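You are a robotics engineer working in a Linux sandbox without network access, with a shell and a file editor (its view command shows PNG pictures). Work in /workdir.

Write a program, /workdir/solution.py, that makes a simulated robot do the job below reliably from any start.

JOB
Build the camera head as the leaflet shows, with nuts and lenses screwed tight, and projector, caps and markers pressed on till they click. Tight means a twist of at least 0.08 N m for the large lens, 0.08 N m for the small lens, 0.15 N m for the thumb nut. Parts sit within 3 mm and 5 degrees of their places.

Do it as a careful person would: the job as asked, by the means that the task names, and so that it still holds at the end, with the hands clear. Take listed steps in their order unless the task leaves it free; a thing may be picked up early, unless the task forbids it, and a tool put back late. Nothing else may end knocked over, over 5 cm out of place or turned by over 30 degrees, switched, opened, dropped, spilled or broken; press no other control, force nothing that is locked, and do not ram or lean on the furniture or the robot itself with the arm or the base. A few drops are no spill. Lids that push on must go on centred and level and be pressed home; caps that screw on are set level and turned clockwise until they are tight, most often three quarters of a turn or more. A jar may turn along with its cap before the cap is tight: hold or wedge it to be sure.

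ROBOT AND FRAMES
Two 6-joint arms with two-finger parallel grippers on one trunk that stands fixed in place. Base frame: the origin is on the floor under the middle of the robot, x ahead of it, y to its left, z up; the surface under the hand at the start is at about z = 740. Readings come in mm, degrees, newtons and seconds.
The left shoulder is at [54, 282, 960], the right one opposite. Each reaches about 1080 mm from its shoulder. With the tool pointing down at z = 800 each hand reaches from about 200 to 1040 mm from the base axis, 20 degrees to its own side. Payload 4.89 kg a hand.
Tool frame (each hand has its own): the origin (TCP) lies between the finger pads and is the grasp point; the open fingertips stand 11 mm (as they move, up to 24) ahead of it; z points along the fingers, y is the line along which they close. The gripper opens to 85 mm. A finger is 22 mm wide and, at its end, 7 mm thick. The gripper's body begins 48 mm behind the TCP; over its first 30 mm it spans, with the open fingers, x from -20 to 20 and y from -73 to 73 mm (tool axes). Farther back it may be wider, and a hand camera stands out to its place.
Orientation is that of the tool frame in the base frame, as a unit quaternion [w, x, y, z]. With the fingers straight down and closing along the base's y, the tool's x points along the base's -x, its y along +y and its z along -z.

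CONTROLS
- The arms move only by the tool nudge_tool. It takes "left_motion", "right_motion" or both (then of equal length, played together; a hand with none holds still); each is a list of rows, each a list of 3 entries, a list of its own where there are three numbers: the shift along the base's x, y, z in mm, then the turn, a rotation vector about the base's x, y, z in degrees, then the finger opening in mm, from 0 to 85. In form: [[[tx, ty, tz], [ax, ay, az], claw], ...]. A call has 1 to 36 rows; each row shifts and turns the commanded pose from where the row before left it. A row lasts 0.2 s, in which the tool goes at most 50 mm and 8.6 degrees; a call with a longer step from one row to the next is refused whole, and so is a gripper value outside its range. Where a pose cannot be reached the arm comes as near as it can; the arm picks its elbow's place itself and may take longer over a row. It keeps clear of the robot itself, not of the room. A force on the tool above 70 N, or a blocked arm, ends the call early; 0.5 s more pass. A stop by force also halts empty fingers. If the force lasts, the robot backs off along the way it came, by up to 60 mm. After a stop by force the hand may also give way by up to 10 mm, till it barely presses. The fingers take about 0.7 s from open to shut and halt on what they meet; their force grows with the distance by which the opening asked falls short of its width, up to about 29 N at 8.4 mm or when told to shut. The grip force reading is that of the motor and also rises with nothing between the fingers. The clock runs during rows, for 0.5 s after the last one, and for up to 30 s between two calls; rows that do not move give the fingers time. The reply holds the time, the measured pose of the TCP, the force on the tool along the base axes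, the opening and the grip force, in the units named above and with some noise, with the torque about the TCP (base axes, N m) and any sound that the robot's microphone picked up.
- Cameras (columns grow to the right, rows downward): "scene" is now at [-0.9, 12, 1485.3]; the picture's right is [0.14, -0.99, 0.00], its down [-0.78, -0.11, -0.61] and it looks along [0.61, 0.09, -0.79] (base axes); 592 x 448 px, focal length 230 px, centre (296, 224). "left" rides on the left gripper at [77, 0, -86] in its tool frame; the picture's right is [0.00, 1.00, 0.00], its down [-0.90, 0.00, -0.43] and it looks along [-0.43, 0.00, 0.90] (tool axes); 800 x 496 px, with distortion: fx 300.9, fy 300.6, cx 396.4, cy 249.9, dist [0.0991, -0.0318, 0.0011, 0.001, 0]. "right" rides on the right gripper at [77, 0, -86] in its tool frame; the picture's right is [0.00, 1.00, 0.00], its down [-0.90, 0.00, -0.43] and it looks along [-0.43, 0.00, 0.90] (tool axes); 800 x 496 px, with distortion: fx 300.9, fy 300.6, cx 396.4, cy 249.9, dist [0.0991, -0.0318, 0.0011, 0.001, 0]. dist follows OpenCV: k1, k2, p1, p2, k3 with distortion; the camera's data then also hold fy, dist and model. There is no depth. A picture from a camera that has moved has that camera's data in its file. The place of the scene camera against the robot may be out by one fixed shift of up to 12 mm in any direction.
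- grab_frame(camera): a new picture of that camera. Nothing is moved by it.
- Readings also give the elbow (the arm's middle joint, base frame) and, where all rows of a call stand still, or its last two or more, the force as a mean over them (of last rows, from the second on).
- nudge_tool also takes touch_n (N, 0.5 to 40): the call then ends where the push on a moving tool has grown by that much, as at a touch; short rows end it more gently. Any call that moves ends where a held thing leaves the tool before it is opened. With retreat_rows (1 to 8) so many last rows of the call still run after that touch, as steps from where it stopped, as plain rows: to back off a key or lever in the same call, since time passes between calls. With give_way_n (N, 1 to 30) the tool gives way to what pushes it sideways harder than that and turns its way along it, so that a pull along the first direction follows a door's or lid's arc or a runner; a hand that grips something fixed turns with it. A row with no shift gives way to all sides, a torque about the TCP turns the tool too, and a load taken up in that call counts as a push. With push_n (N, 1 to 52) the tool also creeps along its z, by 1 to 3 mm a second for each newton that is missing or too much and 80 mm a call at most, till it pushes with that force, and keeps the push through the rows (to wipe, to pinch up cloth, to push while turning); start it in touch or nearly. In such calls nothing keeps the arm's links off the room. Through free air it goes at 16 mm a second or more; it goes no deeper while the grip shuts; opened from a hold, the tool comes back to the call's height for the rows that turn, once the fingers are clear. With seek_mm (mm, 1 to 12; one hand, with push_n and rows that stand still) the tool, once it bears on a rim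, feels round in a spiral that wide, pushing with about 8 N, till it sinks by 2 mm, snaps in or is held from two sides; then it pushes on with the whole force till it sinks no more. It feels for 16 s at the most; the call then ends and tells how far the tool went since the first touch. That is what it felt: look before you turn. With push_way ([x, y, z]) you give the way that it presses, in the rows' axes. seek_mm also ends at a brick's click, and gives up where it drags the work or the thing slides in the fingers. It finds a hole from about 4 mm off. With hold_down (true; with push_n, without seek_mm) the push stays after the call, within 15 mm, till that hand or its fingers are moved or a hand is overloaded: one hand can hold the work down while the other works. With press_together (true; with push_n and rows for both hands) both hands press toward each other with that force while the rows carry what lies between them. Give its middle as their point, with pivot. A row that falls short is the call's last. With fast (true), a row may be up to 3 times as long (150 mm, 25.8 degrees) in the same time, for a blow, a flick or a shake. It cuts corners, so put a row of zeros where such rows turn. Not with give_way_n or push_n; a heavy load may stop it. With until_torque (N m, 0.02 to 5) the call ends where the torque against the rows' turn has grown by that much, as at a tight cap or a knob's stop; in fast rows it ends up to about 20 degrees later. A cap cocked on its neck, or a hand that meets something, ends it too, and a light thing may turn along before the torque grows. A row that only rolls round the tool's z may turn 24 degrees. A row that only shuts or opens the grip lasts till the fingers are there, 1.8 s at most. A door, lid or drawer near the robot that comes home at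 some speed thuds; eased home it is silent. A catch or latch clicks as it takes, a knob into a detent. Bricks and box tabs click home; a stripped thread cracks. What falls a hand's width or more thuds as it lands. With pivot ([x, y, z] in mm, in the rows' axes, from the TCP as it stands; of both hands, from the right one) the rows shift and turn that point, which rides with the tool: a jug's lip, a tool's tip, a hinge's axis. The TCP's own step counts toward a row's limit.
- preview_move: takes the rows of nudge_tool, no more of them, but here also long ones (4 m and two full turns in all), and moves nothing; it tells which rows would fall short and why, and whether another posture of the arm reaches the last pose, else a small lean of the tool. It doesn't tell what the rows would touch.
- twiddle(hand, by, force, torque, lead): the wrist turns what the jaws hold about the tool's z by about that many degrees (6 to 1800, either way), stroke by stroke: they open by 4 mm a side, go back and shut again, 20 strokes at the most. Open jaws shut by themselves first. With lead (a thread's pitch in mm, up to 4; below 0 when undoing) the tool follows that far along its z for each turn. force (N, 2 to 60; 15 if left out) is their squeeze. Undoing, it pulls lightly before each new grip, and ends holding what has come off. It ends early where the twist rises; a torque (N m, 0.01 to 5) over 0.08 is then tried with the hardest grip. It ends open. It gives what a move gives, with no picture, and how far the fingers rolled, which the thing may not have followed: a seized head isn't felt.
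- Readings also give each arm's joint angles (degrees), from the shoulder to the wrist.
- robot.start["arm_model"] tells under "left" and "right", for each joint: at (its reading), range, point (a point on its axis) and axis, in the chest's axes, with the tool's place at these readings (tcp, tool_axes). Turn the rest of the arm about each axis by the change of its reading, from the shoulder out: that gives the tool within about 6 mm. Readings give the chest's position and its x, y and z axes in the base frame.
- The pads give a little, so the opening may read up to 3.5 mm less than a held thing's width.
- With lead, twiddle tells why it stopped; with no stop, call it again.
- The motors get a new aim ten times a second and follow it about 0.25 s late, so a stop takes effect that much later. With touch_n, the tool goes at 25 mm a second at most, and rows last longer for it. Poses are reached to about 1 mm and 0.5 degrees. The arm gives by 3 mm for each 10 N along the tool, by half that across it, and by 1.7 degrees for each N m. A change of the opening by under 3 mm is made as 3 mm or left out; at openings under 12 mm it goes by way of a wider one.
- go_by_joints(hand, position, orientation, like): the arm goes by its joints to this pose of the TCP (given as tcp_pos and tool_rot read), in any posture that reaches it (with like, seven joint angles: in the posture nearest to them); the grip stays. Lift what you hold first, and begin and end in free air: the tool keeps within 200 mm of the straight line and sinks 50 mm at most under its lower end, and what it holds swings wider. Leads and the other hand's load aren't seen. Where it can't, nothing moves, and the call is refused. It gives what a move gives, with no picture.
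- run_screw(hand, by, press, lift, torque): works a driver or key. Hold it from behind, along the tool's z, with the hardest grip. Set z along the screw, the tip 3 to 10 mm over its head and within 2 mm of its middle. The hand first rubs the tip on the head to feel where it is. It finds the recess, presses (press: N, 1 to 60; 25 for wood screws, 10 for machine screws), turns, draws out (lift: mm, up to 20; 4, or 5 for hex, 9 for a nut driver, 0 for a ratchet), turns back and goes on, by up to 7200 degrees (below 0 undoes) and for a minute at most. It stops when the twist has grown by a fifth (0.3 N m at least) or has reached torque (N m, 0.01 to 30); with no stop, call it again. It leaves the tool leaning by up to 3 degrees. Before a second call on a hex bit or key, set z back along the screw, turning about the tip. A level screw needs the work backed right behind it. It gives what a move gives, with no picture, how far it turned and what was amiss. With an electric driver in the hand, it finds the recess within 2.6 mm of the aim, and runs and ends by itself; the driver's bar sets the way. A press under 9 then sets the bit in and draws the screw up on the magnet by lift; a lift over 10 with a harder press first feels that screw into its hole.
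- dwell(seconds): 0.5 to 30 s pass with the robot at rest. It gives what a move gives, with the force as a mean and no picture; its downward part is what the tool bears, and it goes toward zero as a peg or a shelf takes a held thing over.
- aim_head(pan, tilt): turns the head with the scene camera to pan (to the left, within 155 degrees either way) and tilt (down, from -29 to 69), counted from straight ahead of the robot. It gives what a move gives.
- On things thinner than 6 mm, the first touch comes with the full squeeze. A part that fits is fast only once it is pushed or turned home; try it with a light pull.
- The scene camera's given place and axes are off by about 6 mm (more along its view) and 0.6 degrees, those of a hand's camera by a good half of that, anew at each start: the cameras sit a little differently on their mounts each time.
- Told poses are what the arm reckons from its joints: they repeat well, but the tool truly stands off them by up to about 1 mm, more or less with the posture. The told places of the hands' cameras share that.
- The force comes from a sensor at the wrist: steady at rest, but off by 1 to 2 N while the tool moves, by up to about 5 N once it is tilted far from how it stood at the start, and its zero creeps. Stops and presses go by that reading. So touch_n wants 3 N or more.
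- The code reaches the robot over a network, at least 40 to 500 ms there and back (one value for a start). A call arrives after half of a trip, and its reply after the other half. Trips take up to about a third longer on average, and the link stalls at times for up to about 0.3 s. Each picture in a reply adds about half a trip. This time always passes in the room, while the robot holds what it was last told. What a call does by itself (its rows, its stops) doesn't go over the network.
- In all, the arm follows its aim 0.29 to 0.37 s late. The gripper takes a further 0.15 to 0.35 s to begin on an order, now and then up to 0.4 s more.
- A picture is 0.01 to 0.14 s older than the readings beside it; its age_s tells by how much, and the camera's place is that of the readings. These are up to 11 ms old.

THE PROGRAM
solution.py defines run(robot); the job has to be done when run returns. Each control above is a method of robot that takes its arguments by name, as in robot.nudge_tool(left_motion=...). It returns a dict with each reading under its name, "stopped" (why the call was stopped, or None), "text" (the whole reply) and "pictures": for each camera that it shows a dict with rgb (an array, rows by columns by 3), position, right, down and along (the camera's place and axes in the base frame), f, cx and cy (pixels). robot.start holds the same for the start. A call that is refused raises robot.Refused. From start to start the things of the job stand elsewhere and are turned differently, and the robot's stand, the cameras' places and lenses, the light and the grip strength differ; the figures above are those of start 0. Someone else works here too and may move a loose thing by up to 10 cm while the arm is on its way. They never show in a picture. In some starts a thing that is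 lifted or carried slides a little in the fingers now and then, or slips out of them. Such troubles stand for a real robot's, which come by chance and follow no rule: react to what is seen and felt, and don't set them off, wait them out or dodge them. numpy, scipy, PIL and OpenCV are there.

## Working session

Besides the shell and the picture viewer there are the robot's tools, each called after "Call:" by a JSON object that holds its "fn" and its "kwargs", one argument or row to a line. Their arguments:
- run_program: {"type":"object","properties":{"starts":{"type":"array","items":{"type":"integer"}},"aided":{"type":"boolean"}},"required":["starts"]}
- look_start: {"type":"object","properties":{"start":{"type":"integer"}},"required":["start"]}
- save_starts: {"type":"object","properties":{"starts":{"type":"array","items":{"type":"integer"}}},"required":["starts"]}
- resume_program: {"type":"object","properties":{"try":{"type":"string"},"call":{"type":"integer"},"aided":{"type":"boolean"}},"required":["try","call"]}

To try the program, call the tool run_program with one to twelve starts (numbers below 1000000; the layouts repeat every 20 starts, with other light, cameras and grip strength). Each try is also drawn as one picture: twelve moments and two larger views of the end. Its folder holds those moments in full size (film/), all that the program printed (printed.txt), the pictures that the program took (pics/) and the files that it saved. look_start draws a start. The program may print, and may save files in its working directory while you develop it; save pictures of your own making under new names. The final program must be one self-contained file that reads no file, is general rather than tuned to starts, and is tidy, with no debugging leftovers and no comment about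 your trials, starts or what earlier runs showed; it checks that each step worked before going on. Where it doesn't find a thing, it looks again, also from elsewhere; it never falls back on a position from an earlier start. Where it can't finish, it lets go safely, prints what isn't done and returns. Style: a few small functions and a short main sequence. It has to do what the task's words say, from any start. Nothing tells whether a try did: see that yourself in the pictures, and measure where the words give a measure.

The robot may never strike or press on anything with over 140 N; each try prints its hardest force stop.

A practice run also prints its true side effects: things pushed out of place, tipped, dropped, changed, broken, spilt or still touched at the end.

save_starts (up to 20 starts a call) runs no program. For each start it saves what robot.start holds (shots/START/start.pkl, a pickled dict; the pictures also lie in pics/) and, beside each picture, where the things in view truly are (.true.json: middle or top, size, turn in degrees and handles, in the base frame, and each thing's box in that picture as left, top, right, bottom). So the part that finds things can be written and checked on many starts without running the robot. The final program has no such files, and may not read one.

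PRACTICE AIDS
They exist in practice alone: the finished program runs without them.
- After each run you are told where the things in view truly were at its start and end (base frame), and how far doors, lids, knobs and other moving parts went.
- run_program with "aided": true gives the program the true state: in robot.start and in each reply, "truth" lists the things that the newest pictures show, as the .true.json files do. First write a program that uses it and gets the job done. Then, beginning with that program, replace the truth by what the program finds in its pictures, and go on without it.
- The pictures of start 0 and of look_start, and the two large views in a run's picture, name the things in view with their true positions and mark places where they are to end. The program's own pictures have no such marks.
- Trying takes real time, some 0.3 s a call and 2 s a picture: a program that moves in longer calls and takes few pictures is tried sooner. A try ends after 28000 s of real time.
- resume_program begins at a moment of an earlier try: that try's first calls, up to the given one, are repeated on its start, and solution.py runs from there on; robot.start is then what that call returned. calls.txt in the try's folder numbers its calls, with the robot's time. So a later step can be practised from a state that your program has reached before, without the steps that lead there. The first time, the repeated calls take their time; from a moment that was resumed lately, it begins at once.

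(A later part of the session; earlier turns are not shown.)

```bash
cd /workdir && awk '/^== tracking/{n++} n>=1' runs/023_start47/log.txt | grep -v "inspect pic\|    match q\|match_frame\|nudge\|pitch 90\|lowered" | cut -c1-200 | awk '/has moved/{m++} NR<12 || m>0 || /DROP|again|search|^==/' | head -70
```

```text
== tracking marker [-80.  35.   0.] call 581 t 1867 cpu 444
  inspected right [822.8 -56.5 748.3] tilt 85 TRUE d[ 1.2 -1.5 -0.3] tilt 85
    take pic187 q0.44 e27 d[ 0.2  0.  -0. ] a0.3 TRUE d[ 1.  -1.6 -0.3] tilt 85
    grip pic188 q0.57 best0.63 d[-1.2  1.  -0. ] a0.5 w18.9 TRUE d[ 0.5 -1.1  0.9] tilt 84
  inspected right [800.3 -51.1 748.5] tilt 85 TRUE d[ 0.7 -0.9 -0.5] tilt 85
    take pic191 q0.57 e38 d[ 0.2  0.  -0. ] a0.1 TRUE d[ 0.5 -1.  -0.5] tilt 85
    grip pic192 q0.35 best0.50 d[0.2 0.5 0. ] a0.2 w18.9 TRUE d[ 0.6 -0.9  0.5] tilt 84
  inspected right [800.9 -48.9 748.5] tilt 85 TRUE d[ 0.1 -1.1 -0.5] tilt 85
    take pic195 q0.61 e41 d[-0.   0.1 -0. ] a0.3 TRUE d[ 0.2 -1.1 -0.4] tilt 85
    grip pic196 q0.51 best0.56 d[-0.1  0.9  0. ] a0.4 w18.9 TRUE d[ 1.2 -1.   0.4] tilt 84
  inspected right [799.9 -50.  748.5] tilt 85 TRUE d[ 1.1 -1.  -0.5] tilt 85
  DROP tracking marker call 700 at [800.7 -50.8 755.9] in frame [92.6 94.2 -6.1]
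the tracking marker slipped out of the fingers; looking again
  search_frame pic233 [] | true: [(array([ 324., -230.,  -14.]), 85), (array([ 91.,  97., -14.]), 85)]
== tracking marker [-80.  35.   0.] call 749 t 2228 cpu 512
the tracking marker could not be taken upright; looking again
  search_frame pic283 [] | true: [(array([ 325., -230.,  -14.]), 85), (array([ 94.,  94., -14.]), 85)]
== tracking marker [-80.  35.   0.] call 922 t 2624 cpu 586
the tracking marker could not be taken upright; looking again
  search_frame pic333 [] | true: [(array([ 324., -230.,  -14.]), 85), (array([ 93.,  95., -14.]), 85)]
== tracking marker [-80.  35.   0.] call 1095 t 3016 cpu 650
  DROP tracking marker call 1107 at [800.4 -49.4 832.6] in frame [91.1 94.1 70.6]
the tracking marker slipped out of the fingers; looking again
  search_frame pic358 [] | true: [(array([ 324., -231.,  -14.]), 85), (array([134.,  90., -14.]), 85)]
== tracking marker [-80.  35.   0.] call 1156 t 3156 cpu 694
== tracking marker [26. 35.  0.] call 1196 t 3277 cpu 702
== tracking marker [ 80. -35.   0.] call 1236 t 3373 cpu 708
the tracking marker has moved; looking again
  survey call 1275 t 3441 frame [704.9  40.5 762. ] tilt 0.0 missing []
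     tracking marker [ 479. -286.  748.] 85
== tracking marker [ 80. -35.   0.] call 1275 t 3441 cpu 730
  inspected left [ 479.  -287.   748.4] tilt 85 TRUE d[ 1.  -1.  -0.4] tilt 85
  take call 1279 pitch 45 least 15 open 35 cost 2.2 grip [-19.9   0.   44. ]
    take pic396 q0.05 e-3 d[ 0.7  0.1 -0. ] a0.1 TRUE d[ 0.3 -1.1 -0.3] tilt 85
the tracking marker has moved; looking again
  survey call 1313 t 3520 frame [705.   40.3 762. ] tilt 0.0 missing []
     tracking marker [ 730. -339.  765.] 85
== tracking marker [ 80. -35.   0.] call 1313 t 3520 cpu 754
    match none
the tracking marker is not where it was; looking again
    match_seated pic434 q0.09 e-1 d[-0.8  0.9 -1.5] a4.1 TRUE d[71.7 53.6 -0.5] tilt 0
  search_frame pic434 [] | true: [(array([ 324., -230.,  -14.]), 85), (array([-79.,  37.,  22.]), 0), (array([27., 37., 22.]), 0)]
  survey call 1365 t 3634 frame [704.7  40.1 762. ] tilt 0.0 missing []
     tracking marker [756.  13. 763.] 0
== tracking marker [ 80. -35.   0.] call 1365 t 3634 cpu 795
the tracking marker is not where it was; looking again
    match_seated pic458 q0.11 e0 d[-1.2  1.  -1.7] a4.8 TRUE d[71.8 53.2 -0.2] tilt 0
  search_frame pic458 [] | true: [(array([ 325., -231.,  -14.]), 85), (array([-79.,  36.,  22.]), 0), (array([27., 36., 22.]), 0)]
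  survey call 1416 t 3756 frame [705.1  40.4 762. ] tilt 0.0 missing []
     tracking marker [ 479. -287.  748.] 85
== tracking marker [ 80. -35.   0.] call 1416 t 3756 cpu 841
  inspected left [ 479.2 -287.   748.4] tilt 85 TRUE d[ 0.8 -1.  -0.4] tilt 85
  take call 1421 pitch 45 least 15 open 35 cost 2.2 grip [-19.9   0.   44. ]
    take pic461 q0.05 e-3 d[ 0.5  0.2 -0. ] a0.2 TRUE d[ 0.4 -1.1 -0.4] tilt 85
the tracking marker has moved; looking again
    match_seated pic483 q0.12 e2 d[-0.6  1.3 -1.6] a4.5 TRUE d[71.9 53.3 -0.4] tilt 0
  search_frame pic483 [] | true: [(array([ 324., -230.,  -14.]), 85), (array([-79.,  37.,  22.]), 0), (array([27., 37., 22.]), 0)]
  survey call 1472 t 3900 frame [704.4  40.  762. ] tilt 0.0 missing []
     tracking marker [752.  13. 762.] 0
== tracking marker [ 80. -35.   0.] call 1472 t 3900 cpu 888
the tracking marker is not where it was; looking again
    match_seated pic507 q0.12 e1 d[-1.2  1.1 -2. ] a4.9 TRUE d[71.8 53.2  0. ] tilt 0
  search_frame pic507 [] | true: [(array([ 325., -231.,  -14.]), 85), (array([-79.,  36.,  22.]), 0), (array([27., 36., 22.]), 0)]
  survey call 1525 t 4034 frame [705.1  40.3 762. ] tilt 0.0 missing []
     tracking marker [ 479. -287.  748.] 85
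== tracking marker [ 80. -35.   0.] call 1525 t 4034 cpu 955
  inspected left [ 479.1 -286.9  748.3] tilt 85 TRUE d[ 0.9 -1.1 -0.3] tilt 85
  take call 1530 pitch 45 least 15 open 35 cost 2.2 grip [-19.9   0.   44. ]
    take pic510 q0.06 e-3 d[ 0.4  0.2 -0. ] a0.1 TRUE d[ 0.5 -1.3 -0.3] tilt 85
the tracking marker has moved; looking again
```

```bash
cd /workdir && ls && wc -l src/*.py
```

```text
dev
keep
layouts.txt
pics
runs
shots
solution.py
src
start0
view
  192 src/a_geometry.py
   69 src/b_things.py
  134 src/c_view.py
  119 src/d_hand.py
  246 src/e_search.py
  193 src/f_bench.py
  176 src/g_plan.py
  283 src/h_job.py
 1412 total
```

```bash
cd /workdir && cat src/a_geometry.py src/b_things.py src/c_view.py
```

```text
"""Builds the camera head: cameras, projector, clamp plate, thumb nuts, lenses, caps, markers.

Things are found by fitting the edges of their known shapes to the hand cameras' pictures.
Lengths are in mm and angles in degrees, in the base frame unless said otherwise.
"""
from collections import namedtuple
from contextlib import suppress
from itertools import islice

import cv2
import numpy as np
from scipy import ndimage
from scipy.spatial import Delaunay
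from scipy.spatial.transform import Rotation

TABLE, BOARD_TOP, FRAME_TOP = 740.0, 748.0, 762.0
X, Y, Z = np.eye(3)


class Trouble(Exception):
    """A step did not work out."""


# ---------------------------------------------------------------- poses and shapes

def turn(rotvec):
    return Rotation.from_rotvec(rotvec, degrees=True).as_matrix()


def rotvec_of(rot):
    return Rotation.from_matrix(rot).as_rotvec(degrees=True)


def unit(v):
    return v / (np.linalg.norm(v, axis=-1, keepdims=True) + 1e-12)


def heading(v):
    return np.degrees(np.arctan2(v[1], v[0]))


def angle_between(a, b):
    return np.degrees(np.arccos(np.clip(unit(a) @ unit(b), -1, 1)))


def wrap(angle, period=360):
    return (angle + period / 2) % period - period / 2


def toward(angle):
    return np.array([np.cos(np.radians(angle)), np.sin(np.radians(angle)), 0 * angle])


def aligning(a, b):
    """The smallest turn that takes direction a to direction b."""
    return turn(unit(np.cross(a, b)) * angle_between(a, b))


def grid_of(*values):
    return np.stack(np.meshgrid(*values), -1).reshape(-1, len(values))


class Pose:
    """A rigid placement; `a * b` chains two, and calling one maps points."""

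    def __init__(self, pos=(0, 0, 0), rot=np.eye(3)):
        self.pos, self.rot = np.array(pos, float), np.array(rot, float)

    def __call__(self, points):
        return np.asarray(points, float) @ self.rot.T + self.pos

    def __mul__(self, other):
        return Pose(self(other.pos), self.rot @ other.rot)

    def inverse(self):
        return Pose(-self.pos @ self.rot, self.rot.T)

    def shifted(self, by):
        return Pose(self.pos + by, self.rot)

    def turned(self, rot, about):
        return Pose(about + rot @ (self.pos - about), rot @ self.rot)

    @property
    def axis(self):
        return self.rot[:, 2]


def drum(diameter, z0, z1, x=0, y=0):
    return 'drum', np.array([x, y, (z0 + z1) / 2]), np.array([diameter, diameter, z1 - z0]) / 2


def block(length, width, z0, z1, x=0, y=0):
    return 'block', np.array([x, y, (z0 + z1) / 2]), np.array([length, width, z1 - z0]) / 2


def ball(diameter, z):
    return 'ball', np.array([0, 0, z]), np.full(3, diameter / 2)


def line(a, b, spacing):
    """Rows of point and tangent along a straight edge."""
    count = max(2, round(np.linalg.norm(b - a) / spacing))
    points = a + (b - a) * (np.arange(count)[:, None] + 0.75) / (count + 0.5)
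    return np.hstack([points, np.tile(unit(b - a), (count, 1))])


def circle(centre, radius, spacing, u=X, v=Y):
    """Rows of point and tangent round a circular edge."""
    a = np.linspace(0, 2 * np.pi, 4 * max(2, round(1.6 * radius / spacing)), endpoint=False)[:, None]
    return np.hstack([centre + radius * (np.cos(a) * u + np.sin(a) * v), np.cos(a) * v - np.sin(a) * u])


class Shape:
    """A union of drums, blocks and balls. Those of no height are lines on the surface."""

    def __init__(self, *pieces, spacing=2.5):
        self.pieces, self.spacing = pieces, spacing
        self.solids = [piece for piece in pieces if piece[2][2] > 0]
        self.creases = np.vstack([edge for piece in pieces for edge in self.creases_of(*piece)])
        self.height = max(mid[2] + half[2] for _, mid, half in pieces)
        self.middle = self.height / 2 * Z
        self.skin = np.vstack([self.creases[:, :3]] + [
            mid + half * unit(grid_of(*[np.linspace(-1, 1, 4)] * 3)) for kind, mid, half in pieces if kind == 'ball'])
        self.extent = np.linalg.norm(self.skin - self.middle, axis=1).max()

    def creases_of(self, kind, mid, half):
        spacing = min(self.spacing, 2.5) if half[0] < 20 else self.spacing
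        corners = half * [[1, 1, 0], [-1, 1, 0], [-1, -1, 0], [1, -1, 0]]
        for level in {-half[2], half[2]}:
            if kind == 'drum':
                yield circle(mid + level * Z, half[0], spacing)
            elif kind == 'block':
                yield from (line(*(mid + level * Z + corners[[i - 1, i]]), spacing) for i in range(4))
        if kind == 'block' and half[2] > 0:
            yield from (line(mid + c - half * Z, mid + c + half * Z, spacing) for c in corners)

    def outlines_of(self, kind, mid, half, eye):
        ray = (eye - mid) * ([1, 1, 0] if kind == 'drum' else 1)
        sine = half[0] / max(np.linalg.norm(ray), 1e-6)
        if kind == 'block' or sine >= 1 or half[2] < 1.5:
            return
        side = unit(np.cross(ray, Z + 1e-6 * X))
        mid, reach = mid + half[0] * sine * unit(ray), half[0] * np.sqrt(1 - sine ** 2)
        if kind == 'ball':
            yield circle(mid, reach, 2, side, np.cross(unit(ray), side))
        else:
            for foot in (mid + reach * side, mid - reach * side):
                yield line(foot - half * Z, foot + half * Z, 2)

    def edges(self, eye):
        """Points and tangents of the edges that show from `eye`, in the shape's own frame."""
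        rows = np.vstack([self.creases] + [e for solid in self.solids for e in self.outlines_of(*solid, eye)])
        steps = np.array([0.6, 1.5, 3, 5, 8, 12, 17, 23, 30, 38, 47])[:, None, None]
        shown = self.distance(rows[:, :3] + steps * unit(eye - rows[:, :3])).min(axis=0) > -0.05
        return rows[shown, :3], rows[shown, 3:]

    def distance(self, points):
        """Signed distance of points from the surface."""
        nearest = np.inf
        for kind, mid, half in self.solids:
            x, y, z = np.moveaxis(np.abs(points - mid), -1, 0)
            if kind == 'ball':
                over = [np.sqrt(x * x + y * y + z * z) - half[0]]
            elif kind == 'drum':
                over = [np.hypot(x, y) - half[0], z - half[2]]
            else:
                over = [x - half[0], y - half[1], z - half[2]]
            deepest = np.max(over, axis=0)
            outside = np.sqrt(sum(np.maximum(o, 0) ** 2 for o in over))
            nearest = np.minimum(nearest, np.where(deepest > 0, outside, deepest))
        return nearest

    def resting(self, rot, spot):
        """The pose with this orientation in which the shape rests with its middle over the spot."""
        return Pose(spot - (rot @ self.middle) * [1, 1, 0] - (self.skin @ rot[2]).min() * Z, rot)


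class Thing:
    def __init__(self, shape, pose, kind=None):
        self.shape, self.pose, self.kind = shape, pose, kind

    @property
    def tilt(self):
        return angle_between(self.pose.axis, Z)

    @property
    def middle(self):
        return self.pose(self.shape.middle)

    def distance(self, points):
        return self.shape.distance(self.pose.inverse()(points))


# ---------------------------------------------------------------- the things of the job

PINS, PITCH = [(-80, 35), (26, 35), (80, -35)], 0.8
FRAME = Shape(block(240, 87.6, -22, 0), drum(21, 0, 0), *[drum(4.8, 0, 9.4, x, y) for x, y in PINS], *[
    piece for s in (-1, 1) for piece in (block(30.2, 30.2, 0, 0, 53.9 * s), block(31.9, 13.9, 0, 0, 50 * s, -34),
                                         drum(13.9, 0, 18, 104 * s), drum(4.9, 18, 32, 104 * s))], spacing=6)
BOARDS = [Shape(block(240, 200, -8, 0), block(8, 44, 0, 9, -76, 62), block(8, 44, 0, 9, 76, 62), spacing=8),
          Shape(block(200, 200, -8, 0), block(190, 6, 0, 4, 0, 96), spacing=8)]
LEAFLET, LEAFLET_LEAN = Shape(block(424, 310, -160, 0, 0, 153), spacing=50), turn(60 * X)
LEAFLET_LINES = np.vstack([line(LEAFLET_LEAN @ [a, up, 0], LEAFLET_LEAN @ [b, up, 0], 6) for a, b, up in (
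    (-210, 210, 0), (9, 195, 13), (20, 185, 31), (20, 185, 68), (9, 195, 80), (-201, 201, 97))])


def camera_shape(bore):
    return Shape(block(29, 29, 0, 29.3), drum(28.3, 29.3, 41), drum(bore, 41, 41))


def lens_shape(thread, barrel, height, glass):
    return Shape(drum(thread, 0, 5), drum(barrel, 5, height - 10), drum(barrel, height - 15.7, height - 15.7),
                 drum(barrel - 2.2, height - 11, height - 0.6), drum(glass, height, height))


def cap_shape(diameter):
    return Shape(drum(diameter, 0, 10.5), drum(diameter - 4.2, 0, 0), spacing=2)


def tint(radius, z, bounds):
    """A ring of points, and there the bounds of log(red / green), log(blue / green) and brightness against the table."""
    return radius * toward(np.arange(0, 360, 30)).T + z * Z, bounds


class Kind:
    """One kind of part. Its shape stands on its foot, and heights are counted from there.

    hold: its width between the fingers, the height where they take it, and where their tips end coming from above;
    seats: the places of its foot on the frame;
    entry: how far over its seat it first bears when it misses, and when it is well centred;
    period: the turn after which it fits again, 0 if it is round; lying: its tilt when it has fallen over;
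    clicks: it is pressed home; torque: it is screwed home.
    """

    def __init__(self, name, shape, colours, hold, seats, entry, period=0, lying=90, clicks=False, torque=0):
        self.name, self.shape, self.colours, self.seats = name, shape, colours, np.array(seats, float)
        (self.width, self.waist, self.tips), (self.rim, self.sunk) = hold, entry
        self.period, self.lying, self.clicks, self.torque = period, lying, clicks, torque


BLUE, RED, BRASS = (-2, -0.03, 0.15, 2, 0.1, 2), (0.3, 3, -0.4, 0.4, 0.1, 2), (-0.1, 0.5, -2, -0.35, 0.15, 1.6)
WOOD, BLACK, GREY = (0.05, 0.35, -0.6, -0.1, 0.4, 1.3), (-0.9, 0.7, -0.5, 1, 0, 0.6), (-0.3, 0.25, -0.3, 0.35)
PLATE = Kind('clamp plate', Shape(block(227.7, 45.8, 0, 8), drum(21.5, 8, 8), *[
    drum(d, 8, 8, x * s) for s in (-1, 1) for d, x in ((30.1, 54), (5.8, 104))], spacing=5),
    [tint(17, 4, GREY + (0, 0.55))], (46, 5, 0), [(0, 0, 18)], (15, 0), period=180)
PROJECTOR = Kind('dot projector', Shape(drum(20.1, 1, 39), drum(18.2, 0, 40)),
                 [tint(6, 20, BRASS)], (20, 27, 20), [(0, 0, -12)], (12, 3), clicks=True)
KINDS = [
    Kind('blue camera', camera_shape(25.7), [tint(11, 16, BLUE)], (29, 22, 16), [(-54, 0, -12)], (12, 0), period=90),
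    Kind('red camera', camera_shape(17.2), [tint(11, 16, RED)], (29, 22, 16), [(54, 0, -12)], (12, 0), period=90),
    PROJECTOR,
    PLATE,
    Kind('thumb nut', Shape(drum(14, 0, 3.5), drum(21.4, 3.5, 14), drum(5.3, 14, 14), drum(5.3, 0, 0), spacing=1.8),
         [tint(7, 9, GREY + (0.1, 3))], (21.4, 8.7, 3), [(-104, 0, 26), (104, 0, 26)], (7, 5), torque=0.15),
    Kind('large lens', lens_shape(25.4, 34.4, 40, 25.3), [tint(14.5, 33, BLACK)], (34, 22, 15), [(-54, 0, 25)], (4, 3), torque=0.08),
    Kind('small lens', lens_shape(16.4, 28.3, 32, 19), [tint(11.5, 25, BLACK)], (28, 16, 10), [(54, 0, 25)], (4, 3), torque=0.08),
    Kind('large lens cap', cap_shape(37), [tint(12, 7, GREY + (0.25, 1.3))], (38, 6, 2), [(-54, 0, 58)], (7, 1.5), clicks=True),
    Kind('small lens cap', cap_shape(31), [tint(10, 7, GREY + (0.25, 1.3))], (32, 6, 2), [(54, 0, 50)], (7, 1.5), clicks=True),
    Kind('tracking marker', Shape(drum(12.8, 0, 14), drum(5.7, 13, 27), ball(19.1, 35.4)),
         [tint(3.5, 7, BLACK), tint(4, 35, GREY + (0.4, 2))], (19, 35.4, 27.5), [(x, y, 0) for x, y in PINS], (10, 3), lying=85, clicks=True)]


# ---------------------------------------------------------------- pictures and edge fitting

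def fingertip(opening):
    """How far the fingertips stand ahead of the TCP."""
    return np.interp(opening, [0, 22, 40, 60, 75, 85], [23.9, 23.8, 22.6, 19.0, 14.7, 10.8])


def told_place(picture):
    axes = np.array([picture['right'], picture['down'], picture['along']], float).T
    return Pose(picture['position'], Rotation.from_matrix(axes).as_matrix())


class View:
    """A hand camera's picture. The hand's `mount` corrects the camera's told place."""

    def __init__(self, picture, hand, leaflet=None):
        self.hand, self.told, self.opening = hand, told_place(picture), hand.opening
        self.tool, self.leaflet, self.held = self.told * hand.bracket.inverse(), leaflet, []
        self.focal = np.array([picture['f'], picture['fy']])
        self.centre = np.array([picture['cx'], picture['cy']])
        self.dist = picture['dist']
        self.image = cv2.GaussianBlur(picture['rgb'].astype(np.float32), (0, 0), 0.7)
        self.energy, self.size = edge_energy(self.image, 0.8), np.array(self.image.shape[1::-1])

    @property
    def camera(self):
        return self.told * self.hand.mount

    def project(self, points):
        x, y, z = np.moveaxis(self.camera.inverse()(points), -1, 0)
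        x, y = (np.clip(v / np.maximum(z, 1), -1.6, 1.6) for v in (x, y))
        k1, k2, p1, p2, k3 = self.dist
        rr = x * x + y * y
        gain = 1 + rr * (k1 + rr * (k2 + rr * k3)) + 2 * (p1 * y + p2 * x)
        return np.stack([x * gain + p2 * rr, y * gain + p1 * rr], -1) * self.focal + self.centre

    def shows(self, points):
        """Which points lie in the picture and are not behind the gripper or the leaflet."""
        to_tool = self.tool.inverse()
        eye = to_tool(self.camera.pos)
        ray = to_tool(points) - eye
        share = np.minimum(1, (fingertip(self.opening) + 2 - eye[2]) / np.maximum(ray[..., 2], 1e-3))
        x, y = eye[0] + share * ray[..., 0], eye[1] + share * ray[..., 1]
        clear = (x > 15) | (np.abs(y) < self.opening / 2 + 1) & (ray[..., 0] > -1.45 * ray[..., 2])
        if self.leaflet:
            eye, end = (self.leaflet.pose.inverse()(p) for p in (self.camera.pos, points))
            crossing = eye + (end - eye) * eye[2] / np.maximum(eye[2] - end[..., 2:], 1e-3)
            clear &= (end[..., 2] > 0) | (LEAFLET.distance(crossing) > 5)
        pixels = self.project(points)
        return clear & np.all((pixels > 4) & (pixels < self.size - 5), axis=-1) & (ray[..., 2] > 0)

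    def read(self, pixels, image=None):
        pixels = pixels.astype(np.float32)
        return cv2.remap(self.image if image is None else image, pixels[..., 0], pixels[..., 1],
                         cv2.INTER_LINEAR, borderMode=cv2.BORDER_REPLICATE)

    def edges(self, shape, pose, others=()):
        """The visible edge points of a placed shape, their pixels and their normals in the picture."""
        eye = self.camera.pos
        points, tangents = shape.edges(pose.inverse()(eye))
        points, tangents = pose(points), tangents @ pose.rot.T
        shown = self.shows(points)
        for other in list(others) + self.held:
            path = points + np.arange(2, 140, 5)[:, None, None] * unit(eye - points)
            shown &= other.distance(path).min(axis=0) > 1
        points, tangents = points[shown], tangents[shown]
        pixels = self.project(points)
        along = unit(self.project(points + 0.2 * tangents) - pixels)
        return points, pixels, along[:, ::-1] * [-1, 1]

    def nearest_edge(self, pixels, normals, reach):
        """How far along each normal the likeliest edge in the picture lies, and how clear it is (0 to 1)."""
        offsets = np.arange(-reach - 1.5, reach + 1.6, 0.5)
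        grid = pixels[:, None] + offsets[:, None] * normals[:, None]
        along = (normals[:, ::-1] * [1, -1])[:, None]
        before, middle, after = (self.read(grid + k * along) for k in (-1, 0, 1))
        profile = (before + middle + after) / 3
        slope = np.linalg.norm(profile[:, 2:] - profile[:, :-2], axis=2)
        crosswise = np.linalg.norm(after - before, axis=2)[:, 2:-2] / 2
        low, top, high, offsets = slope[:, :-2], slope[:, 1:-1], slope[:, 2:], offsets[2:-2]
        clarity = top ** 2 / (top ** 2 + 4 * crosswise ** 2 + 30) * ((top >= low) & (top > high))
        best = (clarity * top ** 0.3 * np.exp(-0.5 * (offsets / reach) ** 2)).argmax(axis=1)
        low, top, high, clarity = (a[np.arange(len(best)), best] for a in (low, top, high, clarity))
        return offsets[best] + np.clip(0.25 * (low - high) / np.minimum(low - 2 * top + high, -1e-6), -0.3, 0.3), clarity


Match = namedtuple('Match', 'pose quality evidence')


def edge_terms(view, shape, pose, others, reach):
    """For each visible edge point: itself, its pull per mm of shift, its miss in pixels and its clarity."""
    points, pixels, normals = view.edges(shape, pose, others)
    if len(points) == 0:
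        return points, points, np.zeros(0), np.zeros(0)
    pull = np.stack([((view.project(points + 0.1 * e) - pixels) * normals).sum(1) / 0.1 for e in np.eye(3)], 1)
    return (points, pull) + view.nearest_edge(pixels, normals, reach)


def fit(shape, pose, views, spread, reaches=(6, 4, 3, 2, 1.5), others=(), axes=np.eye(3), calibrate=()):
    """Moves a shape onto the edges in the views; tells its pose, and what share and how many of its edges match.

    `spread` is the doubt about the given pose: three shifts and three turns, along `axes`.
    The camera mounts of the hands in `calibrate` are corrected as well.
    """
    doubt = np.array(list(spread) + [3, 3, 6, 0.4, 0.4, 0.4] * len(calibrate), float)
    moved = np.zeros(len(doubt))
    for reach in reaches:
        middle = pose(shape.middle)
        rows, misses, weights, facing = [], [], [], []
        for view in views:
            points, pull, miss, clarity = edge_terms(view, shape, pose, others, reach)
            camera = view.camera
            by_mount = -np.hstack([pull @ camera.rot, np.radians(np.cross(points - camera.pos, pull)) @ camera.rot])
            rows.append(np.hstack([pull @ axes, np.radians(np.cross(points - middle, pull)) @ axes]
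                                  + [by_mount * (hand is view.hand) for hand in calibrate]))
            misses.append(miss)
            weights.append(clarity)
            facing.append(unit(pull[:, :2] + 0.3 * pull[:, 2:]))
        rows, misses, weights = np.vstack(rows), np.concatenate(misses), np.concatenate(weights)
        step = np.zeros(len(doubt))
        for scale in (reach, reach / 2, reach / 3, reach / 3):
            weight = 0.5 * weights / (1 + ((misses - rows @ step) / scale) ** 2) ** 2
            step = np.linalg.solve(rows.T * weight @ rows + np.diag(doubt ** -2),
                                   rows.T @ (weight * misses) - moved / doubt ** 2)
        moved += step
        pose = pose.turned(turn(axes @ step[3:6]), middle).shifted(axes @ step[:3])
        for hand, change in zip(calibrate, step[6:].reshape(-1, 6)):
            hand.mount = hand.mount * Pose(change[:3], turn(change[3:]))
    matched = weights * np.exp(-((misses - rows @ step) / 1.2) ** 2)
    sides = np.abs(np.vstack(facing) @ toward(np.arange(0, 180, 22.5))[:2]) ** 6
    quality = (matched @ sides / (sides.sum(axis=0) + 4)).min()
    return Match(pose, quality, (quality - 0.1) * len(matched) / len(views))
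```

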